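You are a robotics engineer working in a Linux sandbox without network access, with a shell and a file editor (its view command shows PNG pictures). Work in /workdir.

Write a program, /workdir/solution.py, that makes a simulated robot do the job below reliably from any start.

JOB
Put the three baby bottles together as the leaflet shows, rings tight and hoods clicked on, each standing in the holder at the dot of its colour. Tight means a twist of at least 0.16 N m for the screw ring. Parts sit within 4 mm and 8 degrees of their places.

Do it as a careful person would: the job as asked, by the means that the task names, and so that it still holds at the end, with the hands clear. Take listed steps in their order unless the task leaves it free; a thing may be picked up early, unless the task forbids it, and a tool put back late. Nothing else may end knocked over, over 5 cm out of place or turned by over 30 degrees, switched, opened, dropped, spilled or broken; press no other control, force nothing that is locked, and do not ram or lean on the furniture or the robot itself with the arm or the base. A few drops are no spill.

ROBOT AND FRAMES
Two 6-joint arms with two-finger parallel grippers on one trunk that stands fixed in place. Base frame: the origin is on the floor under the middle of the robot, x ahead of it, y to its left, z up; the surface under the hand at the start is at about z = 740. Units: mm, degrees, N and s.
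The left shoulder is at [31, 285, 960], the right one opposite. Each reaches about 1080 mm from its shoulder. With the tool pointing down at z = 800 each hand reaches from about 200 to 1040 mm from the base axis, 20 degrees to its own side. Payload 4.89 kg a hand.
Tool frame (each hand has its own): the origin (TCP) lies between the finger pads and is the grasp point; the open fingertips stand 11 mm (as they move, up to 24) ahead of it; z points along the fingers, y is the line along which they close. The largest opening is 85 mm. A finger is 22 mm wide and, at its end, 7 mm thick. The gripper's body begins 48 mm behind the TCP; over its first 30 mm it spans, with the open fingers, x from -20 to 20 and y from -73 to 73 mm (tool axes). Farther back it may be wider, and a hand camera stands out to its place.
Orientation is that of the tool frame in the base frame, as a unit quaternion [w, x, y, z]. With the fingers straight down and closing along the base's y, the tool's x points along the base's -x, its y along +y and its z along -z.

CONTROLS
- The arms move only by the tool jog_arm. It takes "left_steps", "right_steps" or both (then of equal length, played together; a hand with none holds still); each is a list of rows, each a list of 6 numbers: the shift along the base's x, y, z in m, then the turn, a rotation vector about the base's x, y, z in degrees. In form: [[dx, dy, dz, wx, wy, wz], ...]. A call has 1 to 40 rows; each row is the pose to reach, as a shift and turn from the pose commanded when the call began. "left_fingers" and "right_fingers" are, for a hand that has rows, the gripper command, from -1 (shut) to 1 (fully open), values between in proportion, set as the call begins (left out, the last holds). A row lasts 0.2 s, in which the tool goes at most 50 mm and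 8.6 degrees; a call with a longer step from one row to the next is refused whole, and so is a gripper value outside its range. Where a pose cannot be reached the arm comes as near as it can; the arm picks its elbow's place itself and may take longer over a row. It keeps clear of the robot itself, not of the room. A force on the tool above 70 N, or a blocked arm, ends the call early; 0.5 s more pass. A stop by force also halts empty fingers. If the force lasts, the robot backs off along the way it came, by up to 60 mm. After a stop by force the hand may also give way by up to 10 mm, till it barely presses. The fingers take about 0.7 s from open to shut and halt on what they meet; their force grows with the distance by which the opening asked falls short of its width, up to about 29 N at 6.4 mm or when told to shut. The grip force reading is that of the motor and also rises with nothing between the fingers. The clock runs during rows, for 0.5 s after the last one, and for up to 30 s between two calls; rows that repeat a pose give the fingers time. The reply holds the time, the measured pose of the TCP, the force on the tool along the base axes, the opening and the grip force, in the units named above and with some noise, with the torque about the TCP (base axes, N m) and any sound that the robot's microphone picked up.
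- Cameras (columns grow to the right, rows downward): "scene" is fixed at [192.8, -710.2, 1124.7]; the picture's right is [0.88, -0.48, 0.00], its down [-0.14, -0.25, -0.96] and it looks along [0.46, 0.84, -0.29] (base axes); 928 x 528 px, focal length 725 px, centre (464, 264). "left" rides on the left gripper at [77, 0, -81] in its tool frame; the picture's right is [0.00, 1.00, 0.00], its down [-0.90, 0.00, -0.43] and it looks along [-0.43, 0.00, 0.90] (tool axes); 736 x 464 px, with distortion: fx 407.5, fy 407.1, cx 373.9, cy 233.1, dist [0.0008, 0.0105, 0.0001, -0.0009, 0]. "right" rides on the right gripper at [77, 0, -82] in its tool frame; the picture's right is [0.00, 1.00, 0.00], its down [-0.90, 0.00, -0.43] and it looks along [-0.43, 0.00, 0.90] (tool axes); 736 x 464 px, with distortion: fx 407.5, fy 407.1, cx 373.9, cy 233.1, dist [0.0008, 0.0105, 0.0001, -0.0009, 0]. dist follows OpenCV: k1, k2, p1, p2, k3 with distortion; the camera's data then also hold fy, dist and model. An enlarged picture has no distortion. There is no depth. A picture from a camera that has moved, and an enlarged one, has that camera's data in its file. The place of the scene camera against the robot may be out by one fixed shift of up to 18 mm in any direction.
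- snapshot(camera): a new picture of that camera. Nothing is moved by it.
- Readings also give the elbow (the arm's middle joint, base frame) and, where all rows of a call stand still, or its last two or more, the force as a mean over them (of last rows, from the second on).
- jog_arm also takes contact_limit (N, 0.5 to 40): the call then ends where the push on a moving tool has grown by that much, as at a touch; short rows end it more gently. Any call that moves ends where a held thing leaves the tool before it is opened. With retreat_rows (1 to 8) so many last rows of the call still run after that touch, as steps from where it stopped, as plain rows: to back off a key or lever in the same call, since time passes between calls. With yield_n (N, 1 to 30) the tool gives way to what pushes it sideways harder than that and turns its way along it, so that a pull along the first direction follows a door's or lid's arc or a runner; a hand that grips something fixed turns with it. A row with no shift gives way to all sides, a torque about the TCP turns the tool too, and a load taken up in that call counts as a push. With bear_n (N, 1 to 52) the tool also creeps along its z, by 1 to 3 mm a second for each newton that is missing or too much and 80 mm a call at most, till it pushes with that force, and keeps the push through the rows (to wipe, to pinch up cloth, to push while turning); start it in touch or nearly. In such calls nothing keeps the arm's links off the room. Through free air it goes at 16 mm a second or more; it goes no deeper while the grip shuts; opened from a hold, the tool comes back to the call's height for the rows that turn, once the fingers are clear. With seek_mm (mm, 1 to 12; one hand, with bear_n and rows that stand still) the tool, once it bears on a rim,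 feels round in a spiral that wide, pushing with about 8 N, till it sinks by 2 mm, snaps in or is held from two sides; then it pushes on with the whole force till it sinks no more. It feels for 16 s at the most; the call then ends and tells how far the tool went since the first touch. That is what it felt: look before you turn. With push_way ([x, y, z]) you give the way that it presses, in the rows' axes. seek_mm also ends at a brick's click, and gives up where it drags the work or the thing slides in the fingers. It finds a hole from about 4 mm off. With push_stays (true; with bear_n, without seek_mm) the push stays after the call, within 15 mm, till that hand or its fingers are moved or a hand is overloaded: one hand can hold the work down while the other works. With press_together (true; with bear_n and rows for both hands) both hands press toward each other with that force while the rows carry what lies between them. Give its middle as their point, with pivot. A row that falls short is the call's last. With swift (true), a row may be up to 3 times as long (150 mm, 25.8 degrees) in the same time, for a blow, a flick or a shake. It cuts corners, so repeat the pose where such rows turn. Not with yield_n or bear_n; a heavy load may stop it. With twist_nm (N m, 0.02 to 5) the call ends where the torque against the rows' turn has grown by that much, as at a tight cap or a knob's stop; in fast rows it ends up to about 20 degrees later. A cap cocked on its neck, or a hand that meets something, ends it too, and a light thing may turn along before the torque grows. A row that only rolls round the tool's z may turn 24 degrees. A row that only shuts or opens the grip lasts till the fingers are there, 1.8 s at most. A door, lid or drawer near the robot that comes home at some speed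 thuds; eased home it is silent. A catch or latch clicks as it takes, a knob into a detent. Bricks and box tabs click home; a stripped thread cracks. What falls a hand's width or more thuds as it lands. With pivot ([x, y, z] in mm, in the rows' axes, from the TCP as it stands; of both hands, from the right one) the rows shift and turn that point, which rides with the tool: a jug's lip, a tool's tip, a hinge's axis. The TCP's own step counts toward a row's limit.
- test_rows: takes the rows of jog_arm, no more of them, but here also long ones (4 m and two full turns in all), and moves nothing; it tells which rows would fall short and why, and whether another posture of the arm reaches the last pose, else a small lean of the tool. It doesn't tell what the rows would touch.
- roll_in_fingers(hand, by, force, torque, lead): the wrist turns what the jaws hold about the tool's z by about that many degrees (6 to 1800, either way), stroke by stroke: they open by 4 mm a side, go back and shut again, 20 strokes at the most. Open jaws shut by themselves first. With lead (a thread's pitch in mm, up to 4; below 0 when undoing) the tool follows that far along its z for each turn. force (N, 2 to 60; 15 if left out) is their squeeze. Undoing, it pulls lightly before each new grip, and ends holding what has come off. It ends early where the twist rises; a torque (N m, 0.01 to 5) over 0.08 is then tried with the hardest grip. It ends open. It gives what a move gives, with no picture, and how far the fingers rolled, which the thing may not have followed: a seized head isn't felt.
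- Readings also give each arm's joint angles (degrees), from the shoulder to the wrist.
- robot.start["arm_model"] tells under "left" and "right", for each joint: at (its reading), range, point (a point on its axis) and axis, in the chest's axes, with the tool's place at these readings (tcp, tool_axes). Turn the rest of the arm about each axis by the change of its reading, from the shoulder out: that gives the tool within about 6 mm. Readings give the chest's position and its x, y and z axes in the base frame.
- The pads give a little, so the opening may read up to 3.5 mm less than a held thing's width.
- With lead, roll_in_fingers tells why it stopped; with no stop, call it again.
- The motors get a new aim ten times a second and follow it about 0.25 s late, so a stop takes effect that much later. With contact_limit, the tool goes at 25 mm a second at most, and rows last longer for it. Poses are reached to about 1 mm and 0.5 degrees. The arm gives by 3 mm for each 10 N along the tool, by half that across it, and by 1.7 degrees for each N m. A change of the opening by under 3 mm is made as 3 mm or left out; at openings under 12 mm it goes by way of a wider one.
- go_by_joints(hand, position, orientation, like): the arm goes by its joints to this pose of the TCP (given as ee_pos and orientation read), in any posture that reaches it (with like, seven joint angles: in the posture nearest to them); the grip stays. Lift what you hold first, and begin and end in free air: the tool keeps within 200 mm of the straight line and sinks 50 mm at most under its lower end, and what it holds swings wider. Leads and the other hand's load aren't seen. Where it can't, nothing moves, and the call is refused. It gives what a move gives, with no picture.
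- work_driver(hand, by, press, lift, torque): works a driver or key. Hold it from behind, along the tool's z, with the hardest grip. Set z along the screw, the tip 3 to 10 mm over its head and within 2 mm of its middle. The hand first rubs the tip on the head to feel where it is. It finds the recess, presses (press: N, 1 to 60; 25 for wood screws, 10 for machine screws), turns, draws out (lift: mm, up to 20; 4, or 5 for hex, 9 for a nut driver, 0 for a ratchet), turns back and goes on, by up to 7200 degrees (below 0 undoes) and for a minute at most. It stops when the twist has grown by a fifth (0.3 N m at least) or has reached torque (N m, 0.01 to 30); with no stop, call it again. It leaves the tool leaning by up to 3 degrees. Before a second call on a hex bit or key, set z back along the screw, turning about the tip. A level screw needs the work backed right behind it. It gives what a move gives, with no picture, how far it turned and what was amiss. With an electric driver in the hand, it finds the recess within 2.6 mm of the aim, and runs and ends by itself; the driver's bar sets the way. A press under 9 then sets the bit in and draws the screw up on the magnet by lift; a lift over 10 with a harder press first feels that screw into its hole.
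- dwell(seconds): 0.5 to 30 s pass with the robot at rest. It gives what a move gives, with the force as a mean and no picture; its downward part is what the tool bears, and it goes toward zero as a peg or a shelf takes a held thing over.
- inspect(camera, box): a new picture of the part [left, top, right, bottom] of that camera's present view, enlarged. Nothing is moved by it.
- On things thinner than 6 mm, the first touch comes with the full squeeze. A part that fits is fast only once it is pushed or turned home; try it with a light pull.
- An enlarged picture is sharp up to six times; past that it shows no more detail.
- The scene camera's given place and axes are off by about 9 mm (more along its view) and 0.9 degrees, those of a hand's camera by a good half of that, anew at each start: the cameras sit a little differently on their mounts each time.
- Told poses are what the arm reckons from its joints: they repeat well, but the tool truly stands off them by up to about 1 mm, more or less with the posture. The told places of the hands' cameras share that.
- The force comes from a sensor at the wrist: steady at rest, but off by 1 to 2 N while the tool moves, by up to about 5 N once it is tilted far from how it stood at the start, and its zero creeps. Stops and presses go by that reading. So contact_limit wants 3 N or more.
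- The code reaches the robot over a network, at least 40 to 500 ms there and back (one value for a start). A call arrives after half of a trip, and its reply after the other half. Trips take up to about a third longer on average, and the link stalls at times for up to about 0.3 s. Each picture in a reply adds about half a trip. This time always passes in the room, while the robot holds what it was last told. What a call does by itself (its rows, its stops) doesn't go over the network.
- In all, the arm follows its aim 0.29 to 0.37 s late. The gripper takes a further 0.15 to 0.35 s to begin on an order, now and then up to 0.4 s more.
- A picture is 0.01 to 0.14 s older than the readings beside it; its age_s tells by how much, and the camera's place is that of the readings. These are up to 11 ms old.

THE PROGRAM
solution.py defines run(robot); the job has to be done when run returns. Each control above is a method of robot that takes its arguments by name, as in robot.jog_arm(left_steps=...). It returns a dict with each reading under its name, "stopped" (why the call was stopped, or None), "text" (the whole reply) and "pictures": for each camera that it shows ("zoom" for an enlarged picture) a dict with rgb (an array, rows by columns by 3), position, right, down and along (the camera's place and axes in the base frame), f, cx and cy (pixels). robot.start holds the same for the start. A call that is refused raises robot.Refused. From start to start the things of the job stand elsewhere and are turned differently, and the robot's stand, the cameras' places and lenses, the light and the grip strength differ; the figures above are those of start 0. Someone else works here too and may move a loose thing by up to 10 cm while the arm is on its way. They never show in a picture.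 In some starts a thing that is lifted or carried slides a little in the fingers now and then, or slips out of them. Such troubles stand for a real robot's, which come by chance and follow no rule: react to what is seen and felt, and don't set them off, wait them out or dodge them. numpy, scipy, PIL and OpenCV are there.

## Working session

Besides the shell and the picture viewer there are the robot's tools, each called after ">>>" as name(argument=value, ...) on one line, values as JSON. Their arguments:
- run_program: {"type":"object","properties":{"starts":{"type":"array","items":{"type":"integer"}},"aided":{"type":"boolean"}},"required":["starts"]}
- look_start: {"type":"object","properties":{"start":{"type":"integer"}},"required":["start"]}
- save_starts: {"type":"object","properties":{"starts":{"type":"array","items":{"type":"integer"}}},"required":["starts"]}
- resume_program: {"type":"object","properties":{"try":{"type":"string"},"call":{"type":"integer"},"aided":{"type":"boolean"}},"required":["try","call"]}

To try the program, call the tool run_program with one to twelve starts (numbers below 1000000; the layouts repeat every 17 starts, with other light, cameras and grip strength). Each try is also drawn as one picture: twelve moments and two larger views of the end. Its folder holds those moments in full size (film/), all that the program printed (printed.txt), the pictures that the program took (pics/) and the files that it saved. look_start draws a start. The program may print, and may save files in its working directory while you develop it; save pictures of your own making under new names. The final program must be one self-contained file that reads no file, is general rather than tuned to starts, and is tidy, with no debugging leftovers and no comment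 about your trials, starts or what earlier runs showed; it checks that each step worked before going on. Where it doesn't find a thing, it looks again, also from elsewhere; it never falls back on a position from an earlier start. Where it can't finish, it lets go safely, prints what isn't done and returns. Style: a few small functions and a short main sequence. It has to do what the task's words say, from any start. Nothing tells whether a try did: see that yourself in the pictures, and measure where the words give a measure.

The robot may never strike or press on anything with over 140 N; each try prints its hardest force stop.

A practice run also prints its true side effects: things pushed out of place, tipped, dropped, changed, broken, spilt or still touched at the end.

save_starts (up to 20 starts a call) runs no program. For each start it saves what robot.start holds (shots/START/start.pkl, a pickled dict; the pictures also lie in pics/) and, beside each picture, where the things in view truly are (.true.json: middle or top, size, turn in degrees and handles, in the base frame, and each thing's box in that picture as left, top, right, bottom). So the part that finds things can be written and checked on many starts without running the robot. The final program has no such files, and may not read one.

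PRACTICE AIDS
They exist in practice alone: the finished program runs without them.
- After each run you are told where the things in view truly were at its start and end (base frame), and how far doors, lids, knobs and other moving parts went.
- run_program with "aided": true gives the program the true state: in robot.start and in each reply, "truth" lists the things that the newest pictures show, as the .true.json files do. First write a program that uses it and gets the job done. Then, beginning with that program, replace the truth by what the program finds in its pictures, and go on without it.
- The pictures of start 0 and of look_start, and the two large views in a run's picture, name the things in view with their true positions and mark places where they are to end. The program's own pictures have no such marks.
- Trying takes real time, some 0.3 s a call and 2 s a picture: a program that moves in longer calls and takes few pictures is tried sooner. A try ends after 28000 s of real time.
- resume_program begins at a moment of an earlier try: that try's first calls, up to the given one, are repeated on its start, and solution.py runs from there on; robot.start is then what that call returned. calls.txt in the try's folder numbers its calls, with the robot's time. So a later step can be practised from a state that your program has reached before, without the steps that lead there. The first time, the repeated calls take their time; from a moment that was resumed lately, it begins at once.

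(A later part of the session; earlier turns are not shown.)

```bash
cd /workdir; cat dev/p4_*.py dev/p5_*.py
```

```text
# ---------------------------------------------------------------- the arms' reach and shape

SHOULDERS = {"left": np.array([60.0, 420.0, 960.0]), "right": np.array([60.0, -420.0, 960.0])}
UPPER_ARM, FOREARM, WRIST_ASIDE, WRIST_LINK, WRIST_TO_TCP = 425, 392, 134, 100, 242
CAMERA, CAMERA_PITCH = np.array([77.0, 0.0, -81.0]), 25.5


class Pose(namedtuple("Pose", "position rotation")):
    def shifted(self, shift):
        return Pose(self.position + shift, self.rotation)

    def backed(self, distance):
        return self.shifted(-distance * self.rotation[:, 2])

    def turned(self, rotation, about):
        return Pose(about + rotation @ (self.position - about), rotation @ self.rotation)

    def carry(self, part):
        """From the tool's frame to the base frame."""
        return part.moved(self.position, self.rotation)

    def take(self, part):
        """From the base frame to the tool's frame."""
        return part.moved(-self.position, self.rotation.T, self.position)


def posture(hand, pose):
    """Balls (middles, radii) round the wrist and forearm and how strained the arm is; None if out of reach."""
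    shoulder, inward, along = SHOULDERS[hand], -np.sign(SHOULDERS[hand][1]), pose.rotation[:, 2]
    wrist = pose.position - WRIST_TO_TCP * along
    span = np.linalg.norm((wrist - shoulder)[:2])
    if span < 230:
        return None
    out = heading(bearing(wrist - shoulder) - inward * np.degrees(np.arcsin(WRIST_ASIDE / span)))
    aside = np.cross(UP, out)
    pitch, roll = np.arctan2(along @ out, -along[2]), np.degrees(np.arcsin(along @ aside))
    link = np.cos(pitch) * out + np.sin(pitch) * UP
    twist = angle_between(-pose.rotation[:, 0], link)
    knuckle = wrist - WRIST_LINK * link
    end = knuckle - inward * WRIST_ASIDE * aside
    reach = np.linalg.norm(end - shoulder)
    if not 200 < reach < 800 or abs(roll) > 68 or twist > 166 or not -55 < np.degrees(pitch) < 85:
        return None
    bend = np.arccos((reach ** 2 + UPPER_ARM ** 2 - FOREARM ** 2) / (2 * reach * UPPER_ARM))
    elbow = shoulder + UPPER_ARM * turn(aside, -np.degrees(bend)) @ unit(end - shoulder)
    middles = np.vstack([np.linspace(elbow, end, 7), (end + knuckle) / 2, knuckle, wrist - 50 * link, wrist,
                         wrist + 55 * along])
    strain = angle_between(along, -UP) / 6 + twist / 25 + max(0, reach - 740) / 8 + max(0, abs(roll) - 50) / 3
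    return middles, np.array([55, 50, 50, 50, 50, 50, 56, 50, 56, 45, 56, 48]), strain


@lru_cache(None)
def gripper_shape(gap):
    """Points on the fingers and cameras and balls round the body, in the tool's axes."""
    points = []
    for finger in finger_sections(gap):
        for near, far in zip(finger, finger[1:]):
            for cut in np.linspace(near, far, int((near - far)[0, 2] / 10) + 1, endpoint=False):
                points += [cut, (cut + np.roll(cut, 1, axis=0)) / 2]
    for xs, ys, zs in (((45, 70, 98), (-24, 0, 24), (-112, -95, -77)), ((-56, -35), (-24, 0, 24), (-122, -100, -79))):
        points.append(list(itertools.product(xs, ys, zs)))
    points = np.vstack(points + [[(0, 0, -48), (20, 0, -48), (-20, 0, -48)]])
    return np.vstack([points, np.outer([-105, -130, -155], UP)]), np.r_[np.zeros(len(points)), 42, 44, 44]


def arm_shape(hand, poses, gap, held=None):
    """Balls round the arm, the hand and what it holds, at all of the poses; None if one is out of reach."""
    points, radii = gripper_shape(round(gap))
    if held:
        points = np.vstack([points, held.surface()[::2]])
        radii = np.r_[radii, np.zeros(len(points) - len(radii))]
    balls = []
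    for pose in poses:
        arm = posture(hand, pose)
        if arm is None:
            return None
        balls += [np.c_[pose.position + points @ pose.rotation.T, radii], np.c_[arm[0], arm[1]]]
    return np.vstack(balls)


def apart(balls, others):
    """The least distance between two sets of balls."""
    near = ((balls[:, :3] > others[:, :3].min(0) - 150) & (balls[:, :3] < others[:, :3].max(0) + 150)).all(1)
    return (cdist(balls[near, :3], others[:, :3]) - balls[near, 3:] - others[:, 3]).min(initial=50)


def clearance(room, hand, poses, gap, held=None, without=(), others=None):
    """How far the arm stays from the room's things, and from other balls, at all of the poses."""
    balls = arm_shape(hand, poses, gap, held)
    if balls is None:
        return -np.inf
    gap = (room.distance(balls[:, :3], without) - balls[:, 3]).min()
    return gap if others is None or gap < 0 else min(gap, apart(balls, others))


def between(hand, start, goal, step=40.0, turn_step=7.0):
    """Poses on a straight line, turning the way round that keeps the wrist off its stop."""
    ends = []
    for position, rotation in (start, goal):
        lean, out = swing(-rotation[:, 2]), bearing(position - SHOULDERS[hand])
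        out += np.sign(SHOULDERS[hand][1]) * 12
        twist = out + wrap(bearing(lean.T @ -rotation[:, 0]) - out)
        ends.append(np.r_[position, Rotation.from_matrix(lean).as_rotvec(degrees=True), twist])
    if angle_between(start.rotation[:, 0], goal.rotation[:, 0]) < 15:
        ends[1][6] = ends[0][6] + wrap(ends[1][6] - ends[0][6])
    change = ends[1] - ends[0]
    count = max(np.linalg.norm(change[:3]) / step, (np.linalg.norm(change[3:6]) + abs(change[6])) / turn_step)
    return [Pose(x[:3], turn(x[3:6], 1) @ turn(UP, x[6]) @ DOWN) for x in np.linspace(*ends, int(count) + 2)[1:]]


def look_pose(target, azimuth, slant, distance, pitch=CAMERA_PITCH):
    """The camera stands in this azimuth from the target and sees it at this pitch from the tool's axis."""
    rotation = turn(UP, azimuth + 180) @ turn(heading(90), pitch - slant) @ DOWN
    eye = target + distance * turn(heading(azimuth + 90), slant) @ UP
    return Pose(eye - rotation @ CAMERA, rotation)


# ---------------------------------------------------------------- grasps

# A grip meets the part's axis at a height, that deep behind the fingertips, leaning from the axis.
Grip = namedtuple("Grip", "height depth lean width")
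Grasp = namedtuple("Grasp", "hand grip pose opening merit")
TOP_GRIPS = {"bottle": Grip(74, 12, 0, 49), "vent": Grip(15, 4.5, 0, 34), "teat": Grip(8, 4, 0, 25),
             "ring": Grip(6, 3.8, 0, 50), "hood": Grip(11, 6, 0, 50)}
SIDE_GRIPS = {"bottle": [(72, 12, 49), (38, 12, 52), (108, 5, 33)], "vent": [(15, 4, 34)], "teat": [(9.5, 3, 25)],
              "ring": [(9, 3, 50)], "hood": [(14, 6, 50)]}
STEADY_GRIP, STEADY_OPENING = Grip(58, 11, -65, 52), 68
STROKE, STROKE_OPENING = 90, 62
STAND_OFF = 95


def grips(kind):
    leans = [side * lean for lean in (20, 35, 50, 65, 90, 100, 115, 135) for side in (1, -1)]
    return [TOP_GRIPS[kind]] + [Grip(h, depth, lean, width) for h, depth, width in SIDE_GRIPS[kind] for lean in leans]


def grasp_pose(part, grip, roll):
    rotation = swing(part.axis) @ turn(UP, bearing(part.axis) + roll) @ turn(heading(90), grip.lean) @ DOWN
    return Pose(part.at(grip.height) + (grip.depth - fingertip(grip.width)) * rotation[:, 2], rotation)


def way_to(pose):
    return [pose.backed(back) for back in (0, 15, 35, 60, STAND_OFF)]


def best_grasp(room, hand, part, grip, without=(), rolls=range(0, 360, 15)):
    """The easiest and roomiest way round the part's axis for this hand to take it, or leave it, with this grip."""
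    poses = [grasp_pose(part, grip, roll) for roll in rolls]
    arms = [(posture(hand, pose), pose) for pose in poses if pose.rotation[2, 2] < -0.35]
    best = None
    for strain, pose in sorted(((arm[2], pose) for arm, pose in arms if arm), key=lambda x: x[0]):
        if best and best.merit > 12 - strain:
            break
        if clearance(room, hand, [pose], grip.width, without=(part, *without)) < 3:
            continue
        way_in = way_to(pose)
        for spare in (18, 9):
            opening = grip.width + spare
            room_left = clearance(room, hand, way_in, opening, without=(part, *without))
            merit = min(room_left, 12) - strain - (18 - spare) / 2
            shape = arm_shape(hand, way_in[:2], opening) if room_left > 3 else None
            if shape is not None and (part.distance(shape[:, :3]) - shape[:, 3]).min() > 1.4:
                best = Grasp(hand, grip, pose, opening, merit) if not best or merit > best.merit else best
                break
    return best


def all_grasps(room, part, without, step):
    """For each hand and grip the best grasp, tried in steps of so many degrees round the part; the best first."""
    grasps = [best_grasp(room, hand, part, grip, without, range(0, 360, step))
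              for hand in HANDS for grip in grips(part.kind)]
    return sorted(filter(None, grasps), key=lambda grasp: -grasp.merit)


def seat_grasp(room, hand, kind, colour):
    """How this hand would hold a part on its seat, with the camera over the dots."""
    for offset in (0, 20, -20, 40, -40):
        grasp = best_grasp(room, hand, room.seat(kind, colour), TOP_GRIPS[kind], (colour,), [room.holder.back + offset])
        if grasp and posture(hand, grasp.pose.backed(hover_height(kind))):
            return grasp
    return None


def hover_height(kind):
    return 150 if kind == "bottle" else STAND_OFF


def plan_fitting(room, part, colour):
    """The grasps with which one hand, the nearer if it can, takes a standing part and leaves it on its seat."""
    for hand in sorted(HANDS, key=lambda hand: np.linalg.norm(part.foot - SHOULDERS[hand])):
        plan = best_grasp(room, hand, part, TOP_GRIPS[part.kind]), seat_grasp(room, hand, part.kind, colour)
        if all(plan):
            return plan
    return None


def resting(part, spot, axis):
    """The part with this axis, its middle over the spot and its lowest point on it."""
    moved = replace(part, foot=spot - axis * part.height / 2, axis=axis)
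    return moved.moved(UP * (spot[2] - moved.surface()[:, 2].min()))


def plan_move(room, part, suits, without=(), may_lie=True):
    """How to stand a part up at a free spot that suits, or else to lay it so that this can be done next.

    Gives the grasp that takes it, the one that leaves it, and the part as it is left.
    """
    without = (part, *without)
    takes = all_grasps(room, part, without, 15) or all_grasps(room, part, without, 4)
    for tilt in (0, 55, 90) if may_lie else (0,):
        usable = [take for take in takes if abs(abs(take.grip.lean) - tilt) < 69]
        if not usable or (tilt == 55 and part.tilt < 120):
            continue
        axes = [turn(heading(a), tilt) @ UP for a in range(0, 360, 45 if tilt else 360)]
        spots = room.free_spots(without[-1], part.size if tilt else part.radius)[:4 if tilt else 14]
        for targets in ([resting(part, spot, axis) for axis in axes] for spot in spots):
            if tilt == 0 and not suits(targets[0]):
                continue
            plans = [(take, best_grasp(room, take.hand, target, take.grip, without), target)
                     for target in targets for take in usable[:8 if tilt == 0 else 3]]
            for plan in sorted((p for p in plans if p[1]), key=lambda p: -p[0].merit - p[1].merit)[:6]:
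                if tilt == 0 or part.tilt > 120 or plan_move(room, plan[2], suits, without, may_lie=False):
                    return plan
    return None


def plan_screwing(room, colour):
    """All ways, loose parts aside, for one hand to hold a bottle from the side and the other to stroke its ring."""
    bottle, ring = room.seat("bottle", colour), room.seat("ring", colour)
    for (steady, turner), side, offset in itertools.product((HANDS, HANDS[::-1]), (0, 180), (0, 8, -8, 20, -20)):
        roll = room.holder.back + side + offset
        hold = grasp_pose(bottle, STEADY_GRIP, roll)
        room_left = clearance(room, steady, way_to(hold), STEADY_OPENING, without=room.loose)
        for flip in (0, 180) if room_left > 3 else ():
            start = grasp_pose(ring, TOP_GRIPS["ring"], roll + flip + STROKE / 2)
            sweep = [start.turned(turn(UP, -a), ring.foot) for a in np.linspace(0, STROKE, 7)]
            balls = arm_shape(turner, sweep + [start.backed(STAND_OFF)], STROKE_OPENING)
            if balls is not None and apart(balls, arm_shape(steady, [hold], STEADY_GRIP.width)) > 4:
                merit = min(room_left, 8) - posture(steady, hold)[2] - posture(turner, sweep[3])[2]
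                yield (Grasp(steady, STEADY_GRIP, hold, STEADY_OPENING, merit),
                       Grasp(turner, TOP_GRIPS["ring"], start, STROKE_OPENING, merit))


# ---------------------------------------------------------------- moving and looking

CRUISE_Z = 880
REST = {hand: Pose(np.array([430.0, 1.07 * SHOULDERS[hand][1], 1060.0]), DOWN) for hand in HANDS}


class Arm:
    """One arm with its gripper and camera."""

    def __init__(self, cell, hand):
        self.cell, self.room, self.hand = cell, cell.room, hand
        self.aim, self.gap = self.pose, self.reading("finger_gap")
        self.held, self.grip, self.among_things = None, None, False
        self.mount, self.white = np.zeros(6), np.zeros(2)
        self.lens = View(cell.readings["pictures"][hand], self.pose)

    def reading(self, name):
        return np.array(self.cell.readings[f"{self.hand}_{name}"], float)[()]

    @property
    def pose(self):
        return Pose(self.reading("ee_pos"), Rotation.from_quat(np.roll(self.reading("orientation"), -1)).as_matrix())

    @property
    def other(self):
        return self.cell.arms[HANDS[1 - HANDS.index(self.hand)]]

    def jog(self, poses, **options):
        """Go through the poses; tells why the move was stopped, if it was."""
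        for first in range(0, len(poses), 22):
            rows = [[*(position - self.aim.position) / 1000,
                     *Rotation.from_matrix(rotation @ self.aim.rotation.T).as_rotvec(degrees=True)]
                    for position, rotation in poses[first:first + 22]]
            reply = self.cell.call("jog_arm", **{f"{self.hand}_steps": np.array(rows).tolist()}, **options)
            self.aim = poses[first:first + 22][-1]
            if reply["stopped"] or self.error(self.aim) > 2.5:
                self.aim = self.pose
            if reply["stopped"]:
                return reply["stopped"]
        return None

    def error(self, goal):
        position, rotation = self.pose
        twist = Rotation.from_matrix(rotation @ goal.rotation.T).magnitude()
        return max(np.linalg.norm(position - goal.position), 100 * twist)

    def fingers(self, gap):
        self.jog([self.aim], **{f"{self.hand}_fingers": float(gap / 42.5 - 1)})
        self.gap = max(gap, self.reading("finger_gap"))

    def slide(self, goal, step=40.0):
        """Go straight to a pose through free air."""
        for _ in range(3):
            stopped = self.jog(between(self.hand, self.aim, goal, step) + [goal])
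            if stopped:
                raise Trouble(f"the {self.hand} arm was {stopped}")
            if self.error(goal) < 2.5:
                return
        raise Trouble(f"the {self.hand} arm fell short of a pose")

    def clearance(self, poses):
        others = arm_shape(self.other.hand, [self.other.aim], self.other.gap)
        return clearance(self.room, self.hand, poses, self.gap, self.held, others=others)

    def lifted(self, pose, rise, pull):
        """The pose raised until hand and load are over the standing bottles, and drawn toward the shoulder."""
        points = np.vstack([gripper_shape(round(self.gap))[0]] + ([self.held.surface()] if self.held else []))
        lowest = pose.position[2] + (points @ pose.rotation[2]).min()
        inward = heading(bearing(SHOULDERS[self.hand] - pose.position))
        return pose.shifted(max(0, CRUISE_Z + rise - lowest) * UP + pull * inward)

    def route(self, start, goal):
        """Stops on a free way: up, across and down."""
        least = min(2, self.clearance([start]) - 1)
        for rise, pull_start, pull_goal in itertools.product((0, 45, 100, 170), (0, 100), (0, 100)):
            stops = [start, self.lifted(start, rise, pull_start), self.lifted(goal, rise, pull_goal), goal]
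            up, across, down = (between(self.hand, a, b, step=20) for a, b in zip(stops, stops[1:]))
            if self.clearance(across) > 10 and self.clearance(up) >= least and self.clearance(down) > 2:
                return stops[1:]
        return None

    def travel(self, goal):
        """Go to a pose by way of the free air over the things."""
        stops = self.route(self.aim, goal)
        for via in (Pose(REST[self.hand].position + shift, DOWN) for shift in ([100, 0, 0], [0, 0, 0])):
            if stops is None:
                there, onward = self.route(self.aim, via), self.route(via, goal)
                stops = there + onward if there and onward else None
        if stops is None:
            raise Trouble(f"no free way for the {self.hand} arm")
        self.among_things = False
        for stop in stops:
            if stop is goal or not np.allclose(np.c_[stop], np.c_[self.aim], atol=0.01):
                self.slide(stop)

    def approach(self, goal, way, near, beyond=0.0, touch=7.0):
        """Come to a pose along a way, gently from `near` before it; tells by how much a touch left it short."""
        before, self.among_things = goal.shifted(-near * way), True
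        self.slide(before, step=20)
        miss = before.position - self.pose.position
        goal = goal.shifted(np.clip(miss - (miss @ way) * way, -1, 1))
        marks = np.r_[np.arange(near - 4, 7, -4), np.linspace(min(7, near - 1), -beyond, 7)]
        stopped = self.jog([goal.shifted(-mark * way) for mark in marks], contact_limit=touch)
        if stopped and "as much as was asked" not in stopped:
            raise Trouble(f"the {self.hand} arm was {stopped}")
        return (goal.position - self.pose.position) @ way

    def view(self, part=None):
        """A new picture of this hand's camera, enlarged round the part if one is given."""
        if part is None:
            picture = self.cell.call("snapshot", camera=self.hand)["pictures"][self.hand]
        else:
            middle = self.lens.tool.carry(self.pose.take(part)).middle
            half = max(40, (part.size + 22) * self.lens.focal[0] / np.linalg.norm(middle - self.lens.position))
            limit = np.array(self.lens.light.shape[::-1]) - 1
            half = np.minimum(half * limit / limit[1], limit / 2)
            centre = np.clip(self.lens.project(middle), half, limit - half)
            box = np.r_[centre - half, centre + half].round().astype(int).tolist()
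            picture = self.cell.call("inspect", camera=self.hand, box=box)["pictures"]["zoom"]
        view = View(picture, self.pose, self.mount, self.white)
        view.block_fingers(self.reading("finger_gap"))
        return view


class Cell:
    """The robot with its newest readings, and the room as it knows it."""

    def __init__(self, robot):
        self.robot, self.readings, self.room, self.sounds = robot, dict(robot.start), Room(), ""
        self.arms = {hand: Arm(self, hand) for hand in HANDS}

    def call(self, control, **arguments):
        try:
            reply = getattr(self.robot, control)(**arguments)
        except self.robot.Refused as refusal:
            raise Trouble(f"{control} was refused: {refusal}") from refusal
        self.readings.update(reply)
        self.sounds += " ".join(line for line in reply["text"].splitlines() if line.startswith("heard"))
        return reply

    def use(self, hand, gap=85):
        """The arm to work with, its fingers opened and the other arm out of the way."""
        arm = self.arms[hand]
        if arm.other.error(REST[arm.other.hand]) > 10:
            arm.other.travel(REST[arm.other.hand])
        if abs(arm.gap - gap) > 3:
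            arm.fingers(gap)
        return arm
```

```bash
cd /workdir; cat dev/p6_*.py
```

```text
# ---------------------------------------------------------------- looking round

# Places to look from: so far ahead and to the left of the holder, and pitched so far.
OVERVIEW = [(-170, -400, 0), (-100, -400, 20), (-100, -130, 20), (-170, -130, 0),
            (-170, 90, 0), (-100, 90, 20), (-100, 360, 20), (-170, 360, 0)]
FURTHER = [(-270, 520, 0), (0, 520, 10), (0, 220, 0), (-270, 200, -10),
           (-270, -200, -10), (0, -220, 0), (0, -520, 10), (-270, -520, 0)]


def overview_pose(x, y, pitch):
    return Pose(np.array([x, y, 1085.0]), turn(heading(90), -pitch) @ DOWN)


def search_holder(cell):
    """Look from one place after another until the holder's dots are seen."""
    for x, y in itertools.product((570, 660, 480), (30, -110, 200, 340, -250)):
        arm = cell.use("left" if y > 100 else "right")
        arm.travel(overview_pose(x, y, 0))
        holder = find_holder(arm.view())
        if holder:
            return holder
    raise Trouble("the holder was not found")


def calibrate(cell, hand):
    """Find how a hand's camera truly sits, and its white, from several views of the holder's dots."""
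    arm, holder = cell.use(hand), cell.room.holder
    sightings, whites = [], []
    for azimuth, *view_from in ((-90, 16, 300, 16), (-45, 28, 390, 28), (0, 8, 300, 8), (0, 38, 320, 33),
                                (45, 12, 400, 14), (90, 30, 310, 28)):
        pose = look_pose(holder.dot, holder.back + 180 + azimuth, *view_from)
        if posture(hand, pose):
            arm.travel(pose)
            view = arm.view()
            for dot in itertools.chain(*find_dots(view).values()):
                if np.linalg.norm(dot.place - holder.dot_of(dot.colour)) < 30:
                    sightings.append((view, dot.colour, view.project(dot.place)))
                    whites.append(arm.white + dot.white)
    if len(sightings) < 7:
        raise Trouble(f"the {hand} camera saw too little of the holder's dots")
    arm.mount, cell.room.holder = solve_mount(sightings, holder)
    arm.white = np.median(whites, axis=0)


def overview(cell, places):
    """Pictures from high over these places."""
    middle, views = cell.room.holder.cup_of(cell.room.holder.order[1]), []
    for ahead, left, pitch in places:
        pose = overview_pose(middle[0] + ahead, middle[1] + left, pitch)
        hands = [hand for hand in (HANDS if left > 0 else HANDS[::-1]) if posture(hand, pose)]
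        if hands and clearance(cell.room, hands[0], [pose], 85) > 20:
            arm = cell.use(hands[0])
            arm.travel(pose)
            views.append(arm.view())
    return views


def survey(cell):
    """Find the holder, what still sits in it and all loose parts, from further places too if some are not seen."""
    room, views = cell.room, overview(cell, OVERVIEW)
    room.holder = next(filter(None, map(find_holder, views[2:] + views[:2])), None) or search_holder(cell)
    if room.leaflet is None:
        room.map_out(views)
    for colour, kinds in room.built.items():
        while kinds and fit(room.seat(kinds[-1], colour), views, SHIFTS, (5, 4, 3)).score < 0.25:
            room.finished.discard((kinds.pop(), colour))
    for places in ([], FURTHER):
        views += overview(cell, places)
        for view, part in itertools.product(views, room.fitted()):
            view.block(part.surface())
        room.loose = find_parts(views, room.missing())
        if len(room.loose) == len(room.missing()):
            return


def sight_holder(room, view):
    """Bring the holder's place up to date from a picture that shows at least one of its dots."""
    holder = room.holder
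    dots = [dot for dot in itertools.chain(*find_dots(view).values())
            if np.linalg.norm(dot.place - holder.dot_of(dot.colour)) < 10]
    if not dots:
        raise Trouble("the holder is not where it was")
    if len(dots) > 1:
        first, *_, last = sorted(dots, key=lambda dot: holder.order.index(dot.colour))
        holder = replace(holder, back=bearing(last.place - first.place) - 90)
    room.holder = replace(holder, dot=holder.dot + np.mean([dot.place - holder.dot_of(dot.colour) for dot in dots], 0))


def look_poses(room, hand, part):
    """Two easy poses that see the part unhidden and from well apart."""
    options = []
    for azimuth, slant in itertools.product(range(0, 360, 20), (38, 22)):
        pose = look_pose(part.middle, azimuth, slant, 225 + 1.3 * part.size)
        arm, sight = posture(hand, pose), unit(pose.position + pose.rotation @ CAMERA - part.middle)
        if arm and clearance(room, hand, [pose], 85) > 15:
            free = room.distance(part.middle + np.outer(np.arange(30, 200, 12), sight), without=(part,)).min()
            options.append((pose, sight, 2.5 * min(free - part.radius, 0) - arm[2]))
    pairs = [(min(angle_between(a[1], b[1]), 62) + a[2] + b[2], a[0], b[0]) for a, b in itertools.combinations(options, 2)]
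    return max(pairs, key=lambda pair: pair[0], default=(-np.inf,))


def examine(cell, part, hand=None):
    """The exact pose of a part from two close looks."""
    room = cell.room
    looks = {name: look_poses(room, name, part) for name in HANDS}
    hand = max(HANDS, key=lambda name: looks[name][0] + 12 * (name == hand))
    if len(looks[hand]) < 3:
        raise Trouble(f"the {part} cannot be looked at")
    arm, views = cell.use(hand), []
    for pose in looks[hand][1:]:
        arm.travel(pose)
        views.append(arm.view(part))
        for other in room.loose + room.fitted():
            if (other.middle - part.middle) @ views[-1].axes[2] < -15:
                views[-1].block(other.surface())
    seen = study(part, views)
    level = min((TABLE_Z, MAT_Z), key=lambda z: abs(z - seen.foot[2]))
    if seen.tilt < 6 and abs(seen.foot[2] - level) < 4.5:
        seen = replace(seen, foot=np.r_[seen.middle[:2], level], axis=UP)
        seen = fit(seen, views, SHIFTS[:2], (2, 1.5, 1), sharp=True)
    if seen.score < 0.4 or snugness(seen, views) < 0.25:
        raise Trouble(f"the {part} is not where it was")
    room.loose = [seen if other is part else other for other in room.loose]
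    return seen


def refind(part, view, motions=SHIFTS[:2]):
    """A part near its expected pose in one close picture, or None."""
    tries = [part, fit(part, [view], motions, (6, 4))]
    seen = snuggest([fit(start, [view], motions, (2.5, 1.5, 1, 1), sharp=True) for start in tries], [view], 1)[0]
    return seen if seen.score > 0.3 and snugness(seen, [view]) > 0.25 else None


# ---------------------------------------------------------------- taking and leaving parts

TEAT_SQUEEZE, TWIST, PATIENCE = 22, 0.22, 9
# How far over its final seat a part comes to rest before it is screwed or pressed home.
PROUD = {"ring": 5.0, "hood": 1.5}


def take(cell, part, grasp):
    """Pick a part up, after a last look that it is still there."""
    arm = cell.use(grasp.hand)
    arm.travel(grasp.pose.backed(STAND_OFF))
    seen = refind(part, arm.view(part))
    if seen is None or np.linalg.norm(seen.foot - part.foot) > 4:
        raise Trouble(f"the {part} has moved")
    pose = grasp.pose.shifted(seen.foot - part.foot)
    arm.fingers(grasp.opening)
    if arm.approach(pose, pose.rotation[:, 2], near=min(part.height + 6, 60)) > 2.5:
        raise Trouble(f"the fingers met something on their way to the {part}")
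    arm.fingers(TEAT_SQUEEZE if part.kind == "teat" else 0)
    if abs(arm.gap - grasp.grip.width + 1) > 6:
        raise Trouble(f"the fingers missed the {part}")
    arm.held, arm.grip = arm.pose.take(seen), grasp.grip
    cell.room.loose.remove(part)
    arm.slide(arm.aim.backed(20), step=8)
    arm.slide(pose.backed(STAND_OFF))
    return arm


def check_hold(arm, view):
    """See that the part is in the fingers, and how; tells how far it has slid."""
    pose = arm.pose
    expected = pose.carry(arm.held)
    seen = refind(expected, view, np.c_[pose.rotation.T[:2], np.zeros((2, 3))])
    if seen is None or np.linalg.norm(seen.foot - expected.foot) > 1.5:
        free = np.vstack([SHIFTS, np.r_[0, 0, 0, pose.rotation[:, 1]]])
        starts = [expected.moved(-drop * UP, turn(pose.rotation[:, 1], tip), pose.position)
                  for drop in (0, 5, 10) for tip in (0, 12, -12)]
        tries = [refind(start, view, free) for start in starts]
        seen = next(iter(snuggest(list(filter(None, tries)), [view], 1)), None)
    if seen is None:
        raise Trouble(f"the {expected} is not seen in the fingers")
    arm.held = pose.take(seen)
    return max(np.linalg.norm(seen.at(h) - expected.at(h)) for h in (0, seen.height))


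def pose_to_leave(arm, target):
    """The pose, close to the present one in its turn, at which the held part comes to lie as the target does."""
    held, pose = arm.aim.carry(arm.held), arm.aim
    if angle_between(held.axis, target.axis) > 1.5:
        rotation = turn(unit(np.cross(held.axis, target.axis)), angle_between(held.axis, target.axis))
        pose = pose.turned(rotation, held.foot)
    return pose.shifted(target.foot - held.foot)


def let_go(arm, opening):
    arm.fingers(opening)
    arm.held, arm.aim, arm.among_things = None, arm.pose, False
    arm.slide(arm.aim.backed(20), step=8)
    arm.slide(arm.aim.backed(STAND_OFF - 20))


def put_down(arm, grasp, target):
    """Set the held part down at a free spot."""
    arm.travel(grasp.pose.shifted(60 * UP))
    check_hold(arm, arm.view())
    beyond = 0.7 if target.kind == "teat" else 4
    if arm.approach(pose_to_leave(arm, target), -UP, near=50, beyond=beyond, touch=3.5) > 8:
        arm.slide(arm.aim.shifted(40 * UP))
        raise Trouble(f"something is in the way of the {target}")
    arm.room.loose.append(arm.pose.carry(arm.held))
    let_go(arm, grasp.opening)
    return arm.room.loose[-1]


def put_away(arm):
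    """Set the held part down at the first spot that proves free."""
    part = arm.pose.carry(arm.held)
    for spot in arm.room.free_spots(part, part.size)[:8]:
        target = resting(part, spot, UP if part.tilt < 45 else part.axis)
        grasp = best_grasp(arm.room, arm.hand, target, arm.grip)
        if grasp and arm.held:
            with suppress(Trouble):
                put_down(arm, grasp, target)


def move_part(cell, part, suits):
    """Stand a part up at a free spot that suits, or bring it a step nearer to that."""
    plan = plan_move(cell.room, part, suits)
    if plan is None:
        raise Trouble(f"no way to take the {part} and stand it up")
    return put_down(take(cell, part, plan[0]), *plan[1:])


def make_ready(cell, part, suits):
    """Look at a part and move it until it stands upright at a place that suits."""
    for _ in range(5):
        part = examine(cell, part, min(HANDS, key=lambda hand: np.linalg.norm(part.foot - SHOULDERS[hand])))
        if part.tilt == 0 and suits(part):
            return part
        part = move_part(cell, part, suits)
    raise Trouble(f"the {part} would not stand")


# ---------------------------------------------------------------- the steps of the leaflet

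def lower_onto(arm, kind, colour, hover):
    """Lower the held part until it rests on its seat; where it catches early, look again and try to the sides."""
    for shift in [0, 0] + [1.5 * heading(a) for a in (0, 180, 90, 270)]:
        arm.travel(hover)
        view = arm.view()
        check_hold(arm, view)
        view.block(arm.pose.carry(arm.held).surface())
        sight_holder(arm.room, view)
        seat = arm.room.seat(kind, colour).moved(PROUD.get(kind, 0) * UP)
        goal = pose_to_leave(arm, seat).shifted(shift)
        if arm.approach(goal, -UP, near=48, beyond=0.5 if kind == "teat" else 3, touch=4.5) < 3.2:
            return seat
        arm.slide(arm.aim.shifted(50 * UP))
    raise Trouble(f"the {seat} would not go onto its seat")


def off_seat(cell, arm, seat):
    """None if a part is seen to sit straight on its seat, else the part as it lies there."""
    seen = refind(seat, arm.view(seat))
    if seen and np.linalg.norm(seen.foot - seat.foot) < 2.5:
        return None
    seen = examine(cell, replace(seat, shows=(seat.shows[0], np.inf)), arm.hand)
    return seen if np.linalg.norm(seen.middle - seat.middle) > 3.2 or seen.tilt > 6 else None


def choose_part(room, kind, colour):
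    """Of the loose parts that fit, one that stands well and near."""
    seat = room.seat(kind, colour)
    fitting = [part for part in room.loose if (part.kind, part.colour) == (seat.kind, seat.colour)]
    if not fitting:
        raise Trouble(f"no {seat} is to be seen")
    return min(fitting, key=lambda part: part.tilt + np.linalg.norm((part.foot - seat.foot)[:2]) / 10)


def fit_part(cell, kind, colour):
    """Fetch a part of this kind and set it on the bottle of this colour, or the bottle into its cup."""
    room = cell.room
    for _ in range(3):
        part = make_ready(cell, choose_part(room, kind, colour), lambda part: plan_fitting(room, part, colour))
        pick, leave = plan_fitting(room, part, colour)
        arm = take(cell, part, pick)
        cell.sounds = ""
        seat = lower_onto(arm, kind, colour, leave.pose.backed(hover_height(kind)))
        let_go(arm, leave.opening)
        askew = off_seat(cell, arm, seat)
        if askew is None:
            room.built[colour].append(kind)
            return
        room.loose.append(askew)
    raise Trouble(f"the {seat} does not sit right")


def make_room_to_screw(cell, colour):
    """The best plan for screwing this ring, after moving loose parts out of the steadying hand's way."""
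    room = cell.room
    for _ in range(6):
        plans = []
        for hold, stroke in plan_screwing(room, colour):
            balls = arm_shape(hold.hand, [hold.pose.backed(back) for back in range(0, 141, 20)], hold.opening)
            if balls is not None:
                blocking = [p for p in room.loose if (p.distance(balls[:, :3]) - balls[:, 3]).min() < 8]
                plans.append((hold.merit - 30 * len(blocking), hold, stroke, balls, blocking))
        if not plans:
            break
        _, hold, stroke, balls, blocking = max(plans, key=lambda plan: plan[0])
        if not blocking:
            return hold, stroke
        make_ready(cell, blocking[0], lambda p: (p.distance(balls[:, :3]) - balls[:, 3]).min() > 25)
    raise Trouble(f"no room to steady the {colour} bottle")


def steady_bottle(cell, colour, hold):
    arm, bottle = cell.use(hold.hand, hold.opening), cell.room.seat("bottle", colour)
    arm.travel(hold.pose.backed(STAND_OFF))
    seen = refind(bottle, arm.view(bottle), [np.r_[hold.pose.rotation[:, 1], 0, 0, 0]])
    if seen is None or np.linalg.norm(seen.foot - bottle.foot) > 5:
        raise Trouble(f"the {bottle} has moved")
    short = arm.approach(hold.pose.shifted(seen.foot - bottle.foot), hold.pose.rotation[:, 2], near=45)
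    arm.fingers(0)
    if short > 3 or abs(arm.gap - 50) > 5:
        raise Trouble(f"the fingers missed the {bottle}")
    return arm


def stroke_ring(arm, start, step):
    """Grip the ring and turn it clockwise by one stroke; tells the degrees turned and the twist at a stop."""
    arm.slide(start)
    arm.fingers(0)
    if abs(arm.gap - TOP_GRIPS["ring"].width) > 4:
        raise Trouble("the fingers missed the ring")
    before, slack, aim = arm.pose, arm.reading("moment")[2], arm.aim
    stopped = arm.jog([aim.turned(turn(UP, -a), aim.position) for a in np.arange(step, STROKE + 1, step)],
                      bear_n=4, twist_nm=TWIST)
    turned = wrap(bearing(before.rotation[:, 0]) - bearing(arm.pose.rotation[:, 0]))
    twist = abs(arm.reading("moment")[2] - slack) if stopped else 0
    arm.fingers(STROKE_OPENING)
    arm.aim = arm.pose
    return turned, twist


def screw_ring(cell, colour):
    """Screw a ring down while the other hand keeps the bottle from turning."""
    hold, stroke = make_room_to_screw(cell, colour)
    steady, ring = steady_bottle(cell, colour, hold), cell.room.seat("ring", colour)
    arm = steady.other
    arm.fingers(85)
    arm.travel(stroke.pose.backed(STAND_OFF))
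    view = arm.view(ring)
    seen = snuggest(list(filter(None, (refind(ring.moved(h * UP), view) for h in (PROUD["ring"], 0)))), [view], 1)
    if not seen:
        raise Trouble(f"the {ring} is not on its bottle")
    start = stroke.pose.shifted((seen[0].foot - ring.foot) * [1, 1, 0])
    arm.fingers(stroke.opening)
    if arm.approach(start, -UP, near=30) > 3:
        raise Trouble(f"the fingers met something on their way to the {ring}")
    tight = 0
    for _ in range(16):
        turned, twist = stroke_ring(arm, start, 4.5 if tight else 7.5)
        tight = tight + 1 if twist > 0.85 * TWIST and (not tight or turned < 20) else 0
        if tight == 2:
            break
    let_go(arm, stroke.opening)
    arm.travel(REST[arm.hand])
    let_go(steady, hold.opening)
    if tight < 2:
        raise Trouble(f"the {ring} did not come tight")


def press_hood(cell, colour):
    """Press a hood down with shut fingers until it is heard to click."""
    hood = cell.room.seat("hood", colour)
    grasp = max(filter(None, (seat_grasp(cell.room, hand, "hood", colour) for hand in HANDS)),
                key=lambda g: g.merit + 20 * (cell.arms[g.hand].error(REST[g.hand]) > 10))
    arm = cell.use(grasp.hand, 0)
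    top = Pose(hood.at(hood.height + fingertip(0)), grasp.pose.rotation)
    arm.travel(top.backed(25))
    for force in (28, 38, 48):
        arm.approach(top, -UP, near=10, beyond=3, touch=4)
        arm.jog([arm.aim] * 8, bear_n=force)
        arm.aim = arm.pose
        arm.jog(between(arm.hand, arm.aim, top.backed(35)))
        if "snap" in cell.sounds or "click" in cell.sounds:
            return
    raise Trouble(f"the {hood} did not click")


# ---------------------------------------------------------------- the job

def clear_hands(cell):
    """Set down what is held, let go, and take both hands out of the way."""
    for arm in sorted(cell.arms.values(), key=lambda arm: -arm.aim.position[2]):
        if arm.held and arm.reading("finger_gap") > TEAT_SQUEEZE + 0.7:
            put_away(arm)
        if arm.among_things or arm.held:
            let_go(arm, min(85, arm.reading("finger_gap") + 12))
        if arm.error(REST[arm.hand]) > 10:
            arm.travel(REST[arm.hand])


def get_ready(cell):
    cell.room.holder = search_holder(cell)
    for hand in HANDS[::-1]:
        calibrate(cell, hand)
    survey(cell)


def do_step(cell, kind, colour):
    """One step of the leaflet on one bottle."""
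    if kind not in cell.room.built[colour]:
        fit_part(cell, kind, colour)
    if kind == "ring":
        screw_ring(cell, colour)
    if kind == "hood":
        press_hood(cell, colour)
    cell.room.finished.add((kind, colour))


def open_steps(room):
    return [(kind, colour) for kind in SEATS for colour in COLOURS if (kind, colour) not in room.finished]


def assemble(cell):
    """Work through the leaflet. After any trouble, look round anew; a bottle that keeps giving trouble is left."""
    troubles, in_order = Counter(), True
    while steps := [step for step in open_steps(cell.room) if troubles[step[1]] < PATIENCE]:
        try:
            if not in_order:
                clear_hands(cell)
                survey(cell)
            do_step(cell, *steps[0])
            in_order = True
        except Trouble as trouble:
            print(f"The {steps[0][1]} bottle, at its {steps[0][0]}: {trouble}; looking again.")
            troubles[steps[0][1]] += 1
            in_order = False


def attempt(action, cell, times):
    for _ in range(times):
        try:
            action(cell)
            return True
        except Trouble as trouble:
            print(f"Trouble: {trouble}.")
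    return False


def run(robot):
    cell = Cell(robot)
    if attempt(get_ready, cell, 3):
        assemble(cell)
    attempt(clear_hands, cell, 2)
    undone = [f"{kind} ({colour})" for kind, colour in open_steps(cell.room)]
    print("Not done: " + ", ".join(undone) if undone else "All three bottles are put together.")
```

```bash
cd /workdir; cat dev/dbg.py dev/build.sh dev/ed.py dev/t_runs.py dev/t_util.py; nproc
```

```text
# ================= DEV ONLY
import time as _t, functools as _f, traceback as _tb
np.set_printoptions(precision=1, suppress=True, linewidth=200)
_S = {"n": 0, "truth": [], "clock": 0, "depth": 0, "pic": 0}
_KIND = {'baby bottle': 'bottle', 'vent insert': 'vent', 'bottle teat': 'teat', 'screw ring': 'ring', 'bottle hood': 'hood', 'bottle holder': 'holder'}
def _log(*a):
    print("%4d %6.1f %s" % (_S["n"], _S["clock"], " " * _S["depth"]), *a)
def _true(part):
    c = [t for t in _S["truth"] if _KIND.get(t["name"]) == part.kind]
    if not c: return ""
    t = min(c, key=lambda t: np.linalg.norm(np.array(t["centre"]) - part.middle))
    return " [err %s true tilt %s]" % (part.middle - t["centre"], t["tilt"])
def _d(x):
    if isinstance(x, Part): return "<%s %s t%.0f s%.2f%s>" % (x, x.foot, x.tilt, x.score, _true(x))
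    if isinstance(x, Grasp): return "<%s h%g lean%g op%g m%.0f tilt%.0f>" % (x.hand, x.grip.height, x.grip.lean, x.opening, x.merit, angle_between(x.pose.rotation[:, 2], -UP))
    if isinstance(x, Arm): return x.hand
    if isinstance(x, Pose): return "P%s" % x.position
    if isinstance(x, Holder): return "H%s %.2f" % (x.cup_of(x.order[1]), x.back)
    if isinstance(x, (Cell, Room, View)) or callable(x): return ""
    if isinstance(x, (tuple, list)): return "(" + " ".join(map(_d, x))[:700] + ")"
    if isinstance(x, float): return "%.2f" % x
    return str(x)
def _wrap(name, head=True, after=None):
    f = globals()[name]
    @_f.wraps(f)
    def g(*a, **k):
        if head: _log(name, *map(_d, a))
        _S["depth"] += 1; t0 = _t.process_time()
        try: r = f(*a, **k)
        except Trouble as e:
            _log("!!", name, e); raise
        finally: _S["depth"] -= 1
        if r is not None or not head: _log("=", name, _d(r), "cpu %.1f" % (_t.process_time() - t0) if _t.process_time() - t0 > 2 else "")
        if after: after(r, *a)
        return r
    globals()[name] = g
_call = Cell.call
def _c(self, control, **k):
    r = _call(self, control, **k); _S["n"] += 1; _S["clock"] = r.get("clock", _S["clock"])
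    if r.get("truth"):
        _S["truth"] = r["truth"]["things"] if isinstance(r["truth"], dict) else r["truth"]
    extra = [l[:150] for l in r["text"].splitlines() if l.startswith("heard") or "fell short" in l or "slid" in l]
    if r["stopped"] or extra:
        h = "left" if "left_steps" in k else "right"
        _log("  *", (r["stopped"] or "")[:110], extra, np.array(r.get(h + "_ee_pos", 0)), "F", np.array(r.get(h + "_ft_force", 0)))
    return r
Cell.call = _c
def _crop(view, parts, size=260):
    part = parts[0]; u, v = view.project(part.middle); r = part.size * 1.6 * view.focal[0] / ((part.middle - view.position) @ view.axes[2]); s = size / 2 / r
    rgb = np.ascontiguousarray(view.told['rgb'][:, :, ::-1])
    if 'dist' in view.told: rgb = cv2.undistort(rgb, np.vstack([np.c_[np.diag(view.focal), view.centre], [0, 0, 1]]), np.array(view.told['dist'], float))
    im = cv2.warpAffine(rgb, np.array([[s, 0, -(u - r) * s + .5 * s - .5], [0, s, -(v - r) * s + .5 * s - .5]]), (size, size), flags=cv2.INTER_CUBIC)
    for p, col in zip(parts, ((0, 0, 255), (0, 255, 0))):
        if p is not None:
            for a, b in view.project(contour(p, view.position)[0]):
                cv2.circle(im, (int(((a - u + r + .5) * s - .5) * 16), int(((b - v + r + .5) * s - .5) * 16)), 12, col, -1, cv2.LINE_AA, 4)
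    return im
def _save(tag, view, parts):
    _S["pic"] += 1; im = _crop(view, parts); t = "%d %s" % (_S["n"], tag)
    cv2.putText(im, t, (3, 13), 0, .45, (0, 0, 0), 3); cv2.putText(im, t, (3, 13), 0, .45, (255, 255, 255), 1)
    cv2.imwrite("fit_%04d_%03d_%s.jpg" % (_S["n"], _S["pic"], tag.split()[0]), im)
def _refind(r, part, view, *a):
    _save("refind %s" % ("%.2f/%.2f" % (r.score, snugness(r, [view])) if r else "none"), view, [part, r])
def _study(r, part, views):
    for v in views: _save("study %.2f/%.2f" % (r.score, snugness(r, views)), v, [part, r])
def _survey(r, cell):
    _log(_d(cell.room.holder), [t["centre"] for t in _S["truth"] if "holder" in t["name"]], "leaflet", cell.room.leaflet[0])
    for p in cell.room.loose: _log("   ", _d(p))
    _log("built", cell.room.built)
_fing = Arm.fingers
def _fi(self, gap):
    _fing(self, gap)
    if gap < 30: _log("  fingers", self.hand, gap, "->", self.reading("finger_gap"), self.reading("finger_force"), "F", self.reading("ft_force"))
Arm.fingers = _fi
_app = Arm.approach
def _ap(self, goal, *a, **k):
    r = _app(self, goal, *a, **k); _log("  approach", self.hand, goal.position, "short %.1f" % r, "off", self.pose.position - goal.position, "F", self.reading("ft_force")); return r
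Arm.approach = _ap
for _n in "do_step clear_hands put_away take put_down examine lower_onto off_seat make_room_to_screw steady_bottle press_hood move_part".split(): _wrap(_n)
for _n in "check_hold stroke_ring".split(): _wrap(_n, False)
_wrap("refind", False, _refind); _wrap("study", False, _study); _wrap("survey", True, _survey)
_wrap("sight_holder", False, lambda r, room, *a: _log("   ", _d(room.holder)))
_wrap("calibrate", True, lambda r, cell, hand: _log("   mount", cell.arms[hand].mount, "white", cell.arms[hand].white * 100, _d(cell.room.holder)))
_run = run
def run(robot):
    try: _run(robot)
    except Exception: print(_tb.format_exc())
    _log("END cpu %.0f" % _t.process_time())
#!/bin/bash
cd /workdir; cat dev/p[0-9]_*.py > solution.py
[ "$1" = dbg ] && cat dev/dbg.py >> solution.py
python3 -c "import solution" && wc -l solution.py; rm -rf __pycache__
def sub(f,a,b):
    f='/workdir/dev/'+f if '/' not in f else f
    s=open(f).read(); assert s.count(a)==1,(f,a,s.count(a)); open(f,'w').write(s.replace(a,b))
def func(f,name,new):
    """replace top-level def/class `name` (or method 'Class.name') by new text"""
    import re
    f='/workdir/dev/'+f; s=open(f).read()
    if '.' in name:
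        c,n=name.split('.'); i0=s.index('class '+c); m=re.compile(r'^    def %s\(.*?(?=^    (def|@)|^\S|\Z)'%n,re.S|re.M).search(s,i0)
    else: m=re.search(r'^(def|class) %s\b.*?(?=^[^\s)]|\Z)'%name,s,re.S|re.M)
    old=m.group(0); tail=old[len(old.rstrip('\n')):]
    open(f,'w').write(s[:m.start()]+(new.strip('\n')+tail if new.strip() else '')+s[m.end():])
exec(open('/workdir/dev/t_util.py').read())
import re,os
CAMAX=np.array([[0,1,0],[-.9026,0,-.4305],[-.4305,0,.9026]])
def runpics(run):
    calls=[int(l.split()[0]) for l in open(f'/workdir/runs/{run}/calls.txt') if 'inspect' in l or 'snapshot' in l]
    fs=sorted([f for f in glob.glob(f'/workdir/runs/{run}/pics/*.png') if not os.path.basename(f).startswith('000')],key=lambda f:int(os.path.basename(f).split('_')[0]))
    return dict(zip(calls,fs))
def mounts(run):
    m=re.findall(r'mount \[(.*?)\] white \[(.*?)\]',open(f'/workdir/runs/{run}/printed.txt').read())
    return {h:(np.array(a.split(),float),np.array(b.split(),float)/100) for h,(a,b) in zip(('right','left'),m)}
def runview(run,call,hand):
    pic=filepic(runpics(run)[call]); R=np.array([pic['right'],pic['down'],pic['along']]).T@CAMAX
    return View(pic,Pose(pic['position']-R@CAMERA,R),*mounts(run)[hand])
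import sys,time; sys.path.insert(0,'/workdir/dev')
import glob
for f in sorted(glob.glob('/workdir/dev/p[0-9]_*.py')): exec(compile(open(f).read(),f,'exec'))
import data
np.set_printoptions(precision=2, suppress=True, linewidth=200)
KIND={'baby bottle':'bottle','vent insert':'vent','bottle teat':'teat','screw ring':'ring','bottle hood':'hood'}
def draw(img,view,part,col=(0,255,0),scale=1,off=(0,0)):
    P,N,o=contour(part,view.position)
    for (u,v),oo in zip(view.project(P),o):
        cv2.circle(img,(int(((u-off[0]+.5)*scale-.5)*16),int(((v-off[1]+.5)*scale-.5)*16)),16,col if oo else (255,0,0),-1,cv2.LINE_AA,4)
def crop(view,part,size=300,k=1.35,others=()):
    u,v=view.project(part.middle); r=part.size*k*view.focal[0]/((part.middle-view.position)@view.axes[2])
    s=size/2/r
    rgb=np.ascontiguousarray(view.told['rgb'][:,:,::-1])
    if 'dist' in view.told: rgb=cv2.undistort(rgb,np.vstack([np.c_[np.diag(view.focal),view.centre],[0,0,1]]),np.array(view.told['dist'],float))
    M=np.array([[s,0,-(u-r)*s+.5*s-.5],[0,s,-(v-r)*s+.5*s-.5]])
    im=cv2.warpAffine(rgb,M,(size,size),flags=cv2.INTER_CUBIC)
    for p in others: draw(im,view,p,(0,0,255),s,(u-r,v-r))
    draw(im,view,part,(0,255,0),s,(u-r,v-r)); return im
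def label(im,t): cv2.putText(im,t,(3,13),0,.42,(0,0,0),3); cv2.putText(im,t,(3,13),0,.42,(255,255,255),1); return im
def sheet(tiles,cols,f='/workdir/tmp/a.jpg'):
    tiles=list(tiles)
    while len(tiles)%cols: tiles.append(tiles[0]*0)
    cv2.imwrite(f,np.vstack([np.hstack(tiles[i:i+cols]) for i in range(0,len(tiles),cols)]),[1,90])
def filepic(f):
    import json
    c=json.load(open(f[:-3]+'json')); c={k:(np.array(v) if isinstance(v,list) else v) for k,v in c.items()}
    c['rgb']=cv2.imread(f)[:,:,::-1].copy(); return c
2
```

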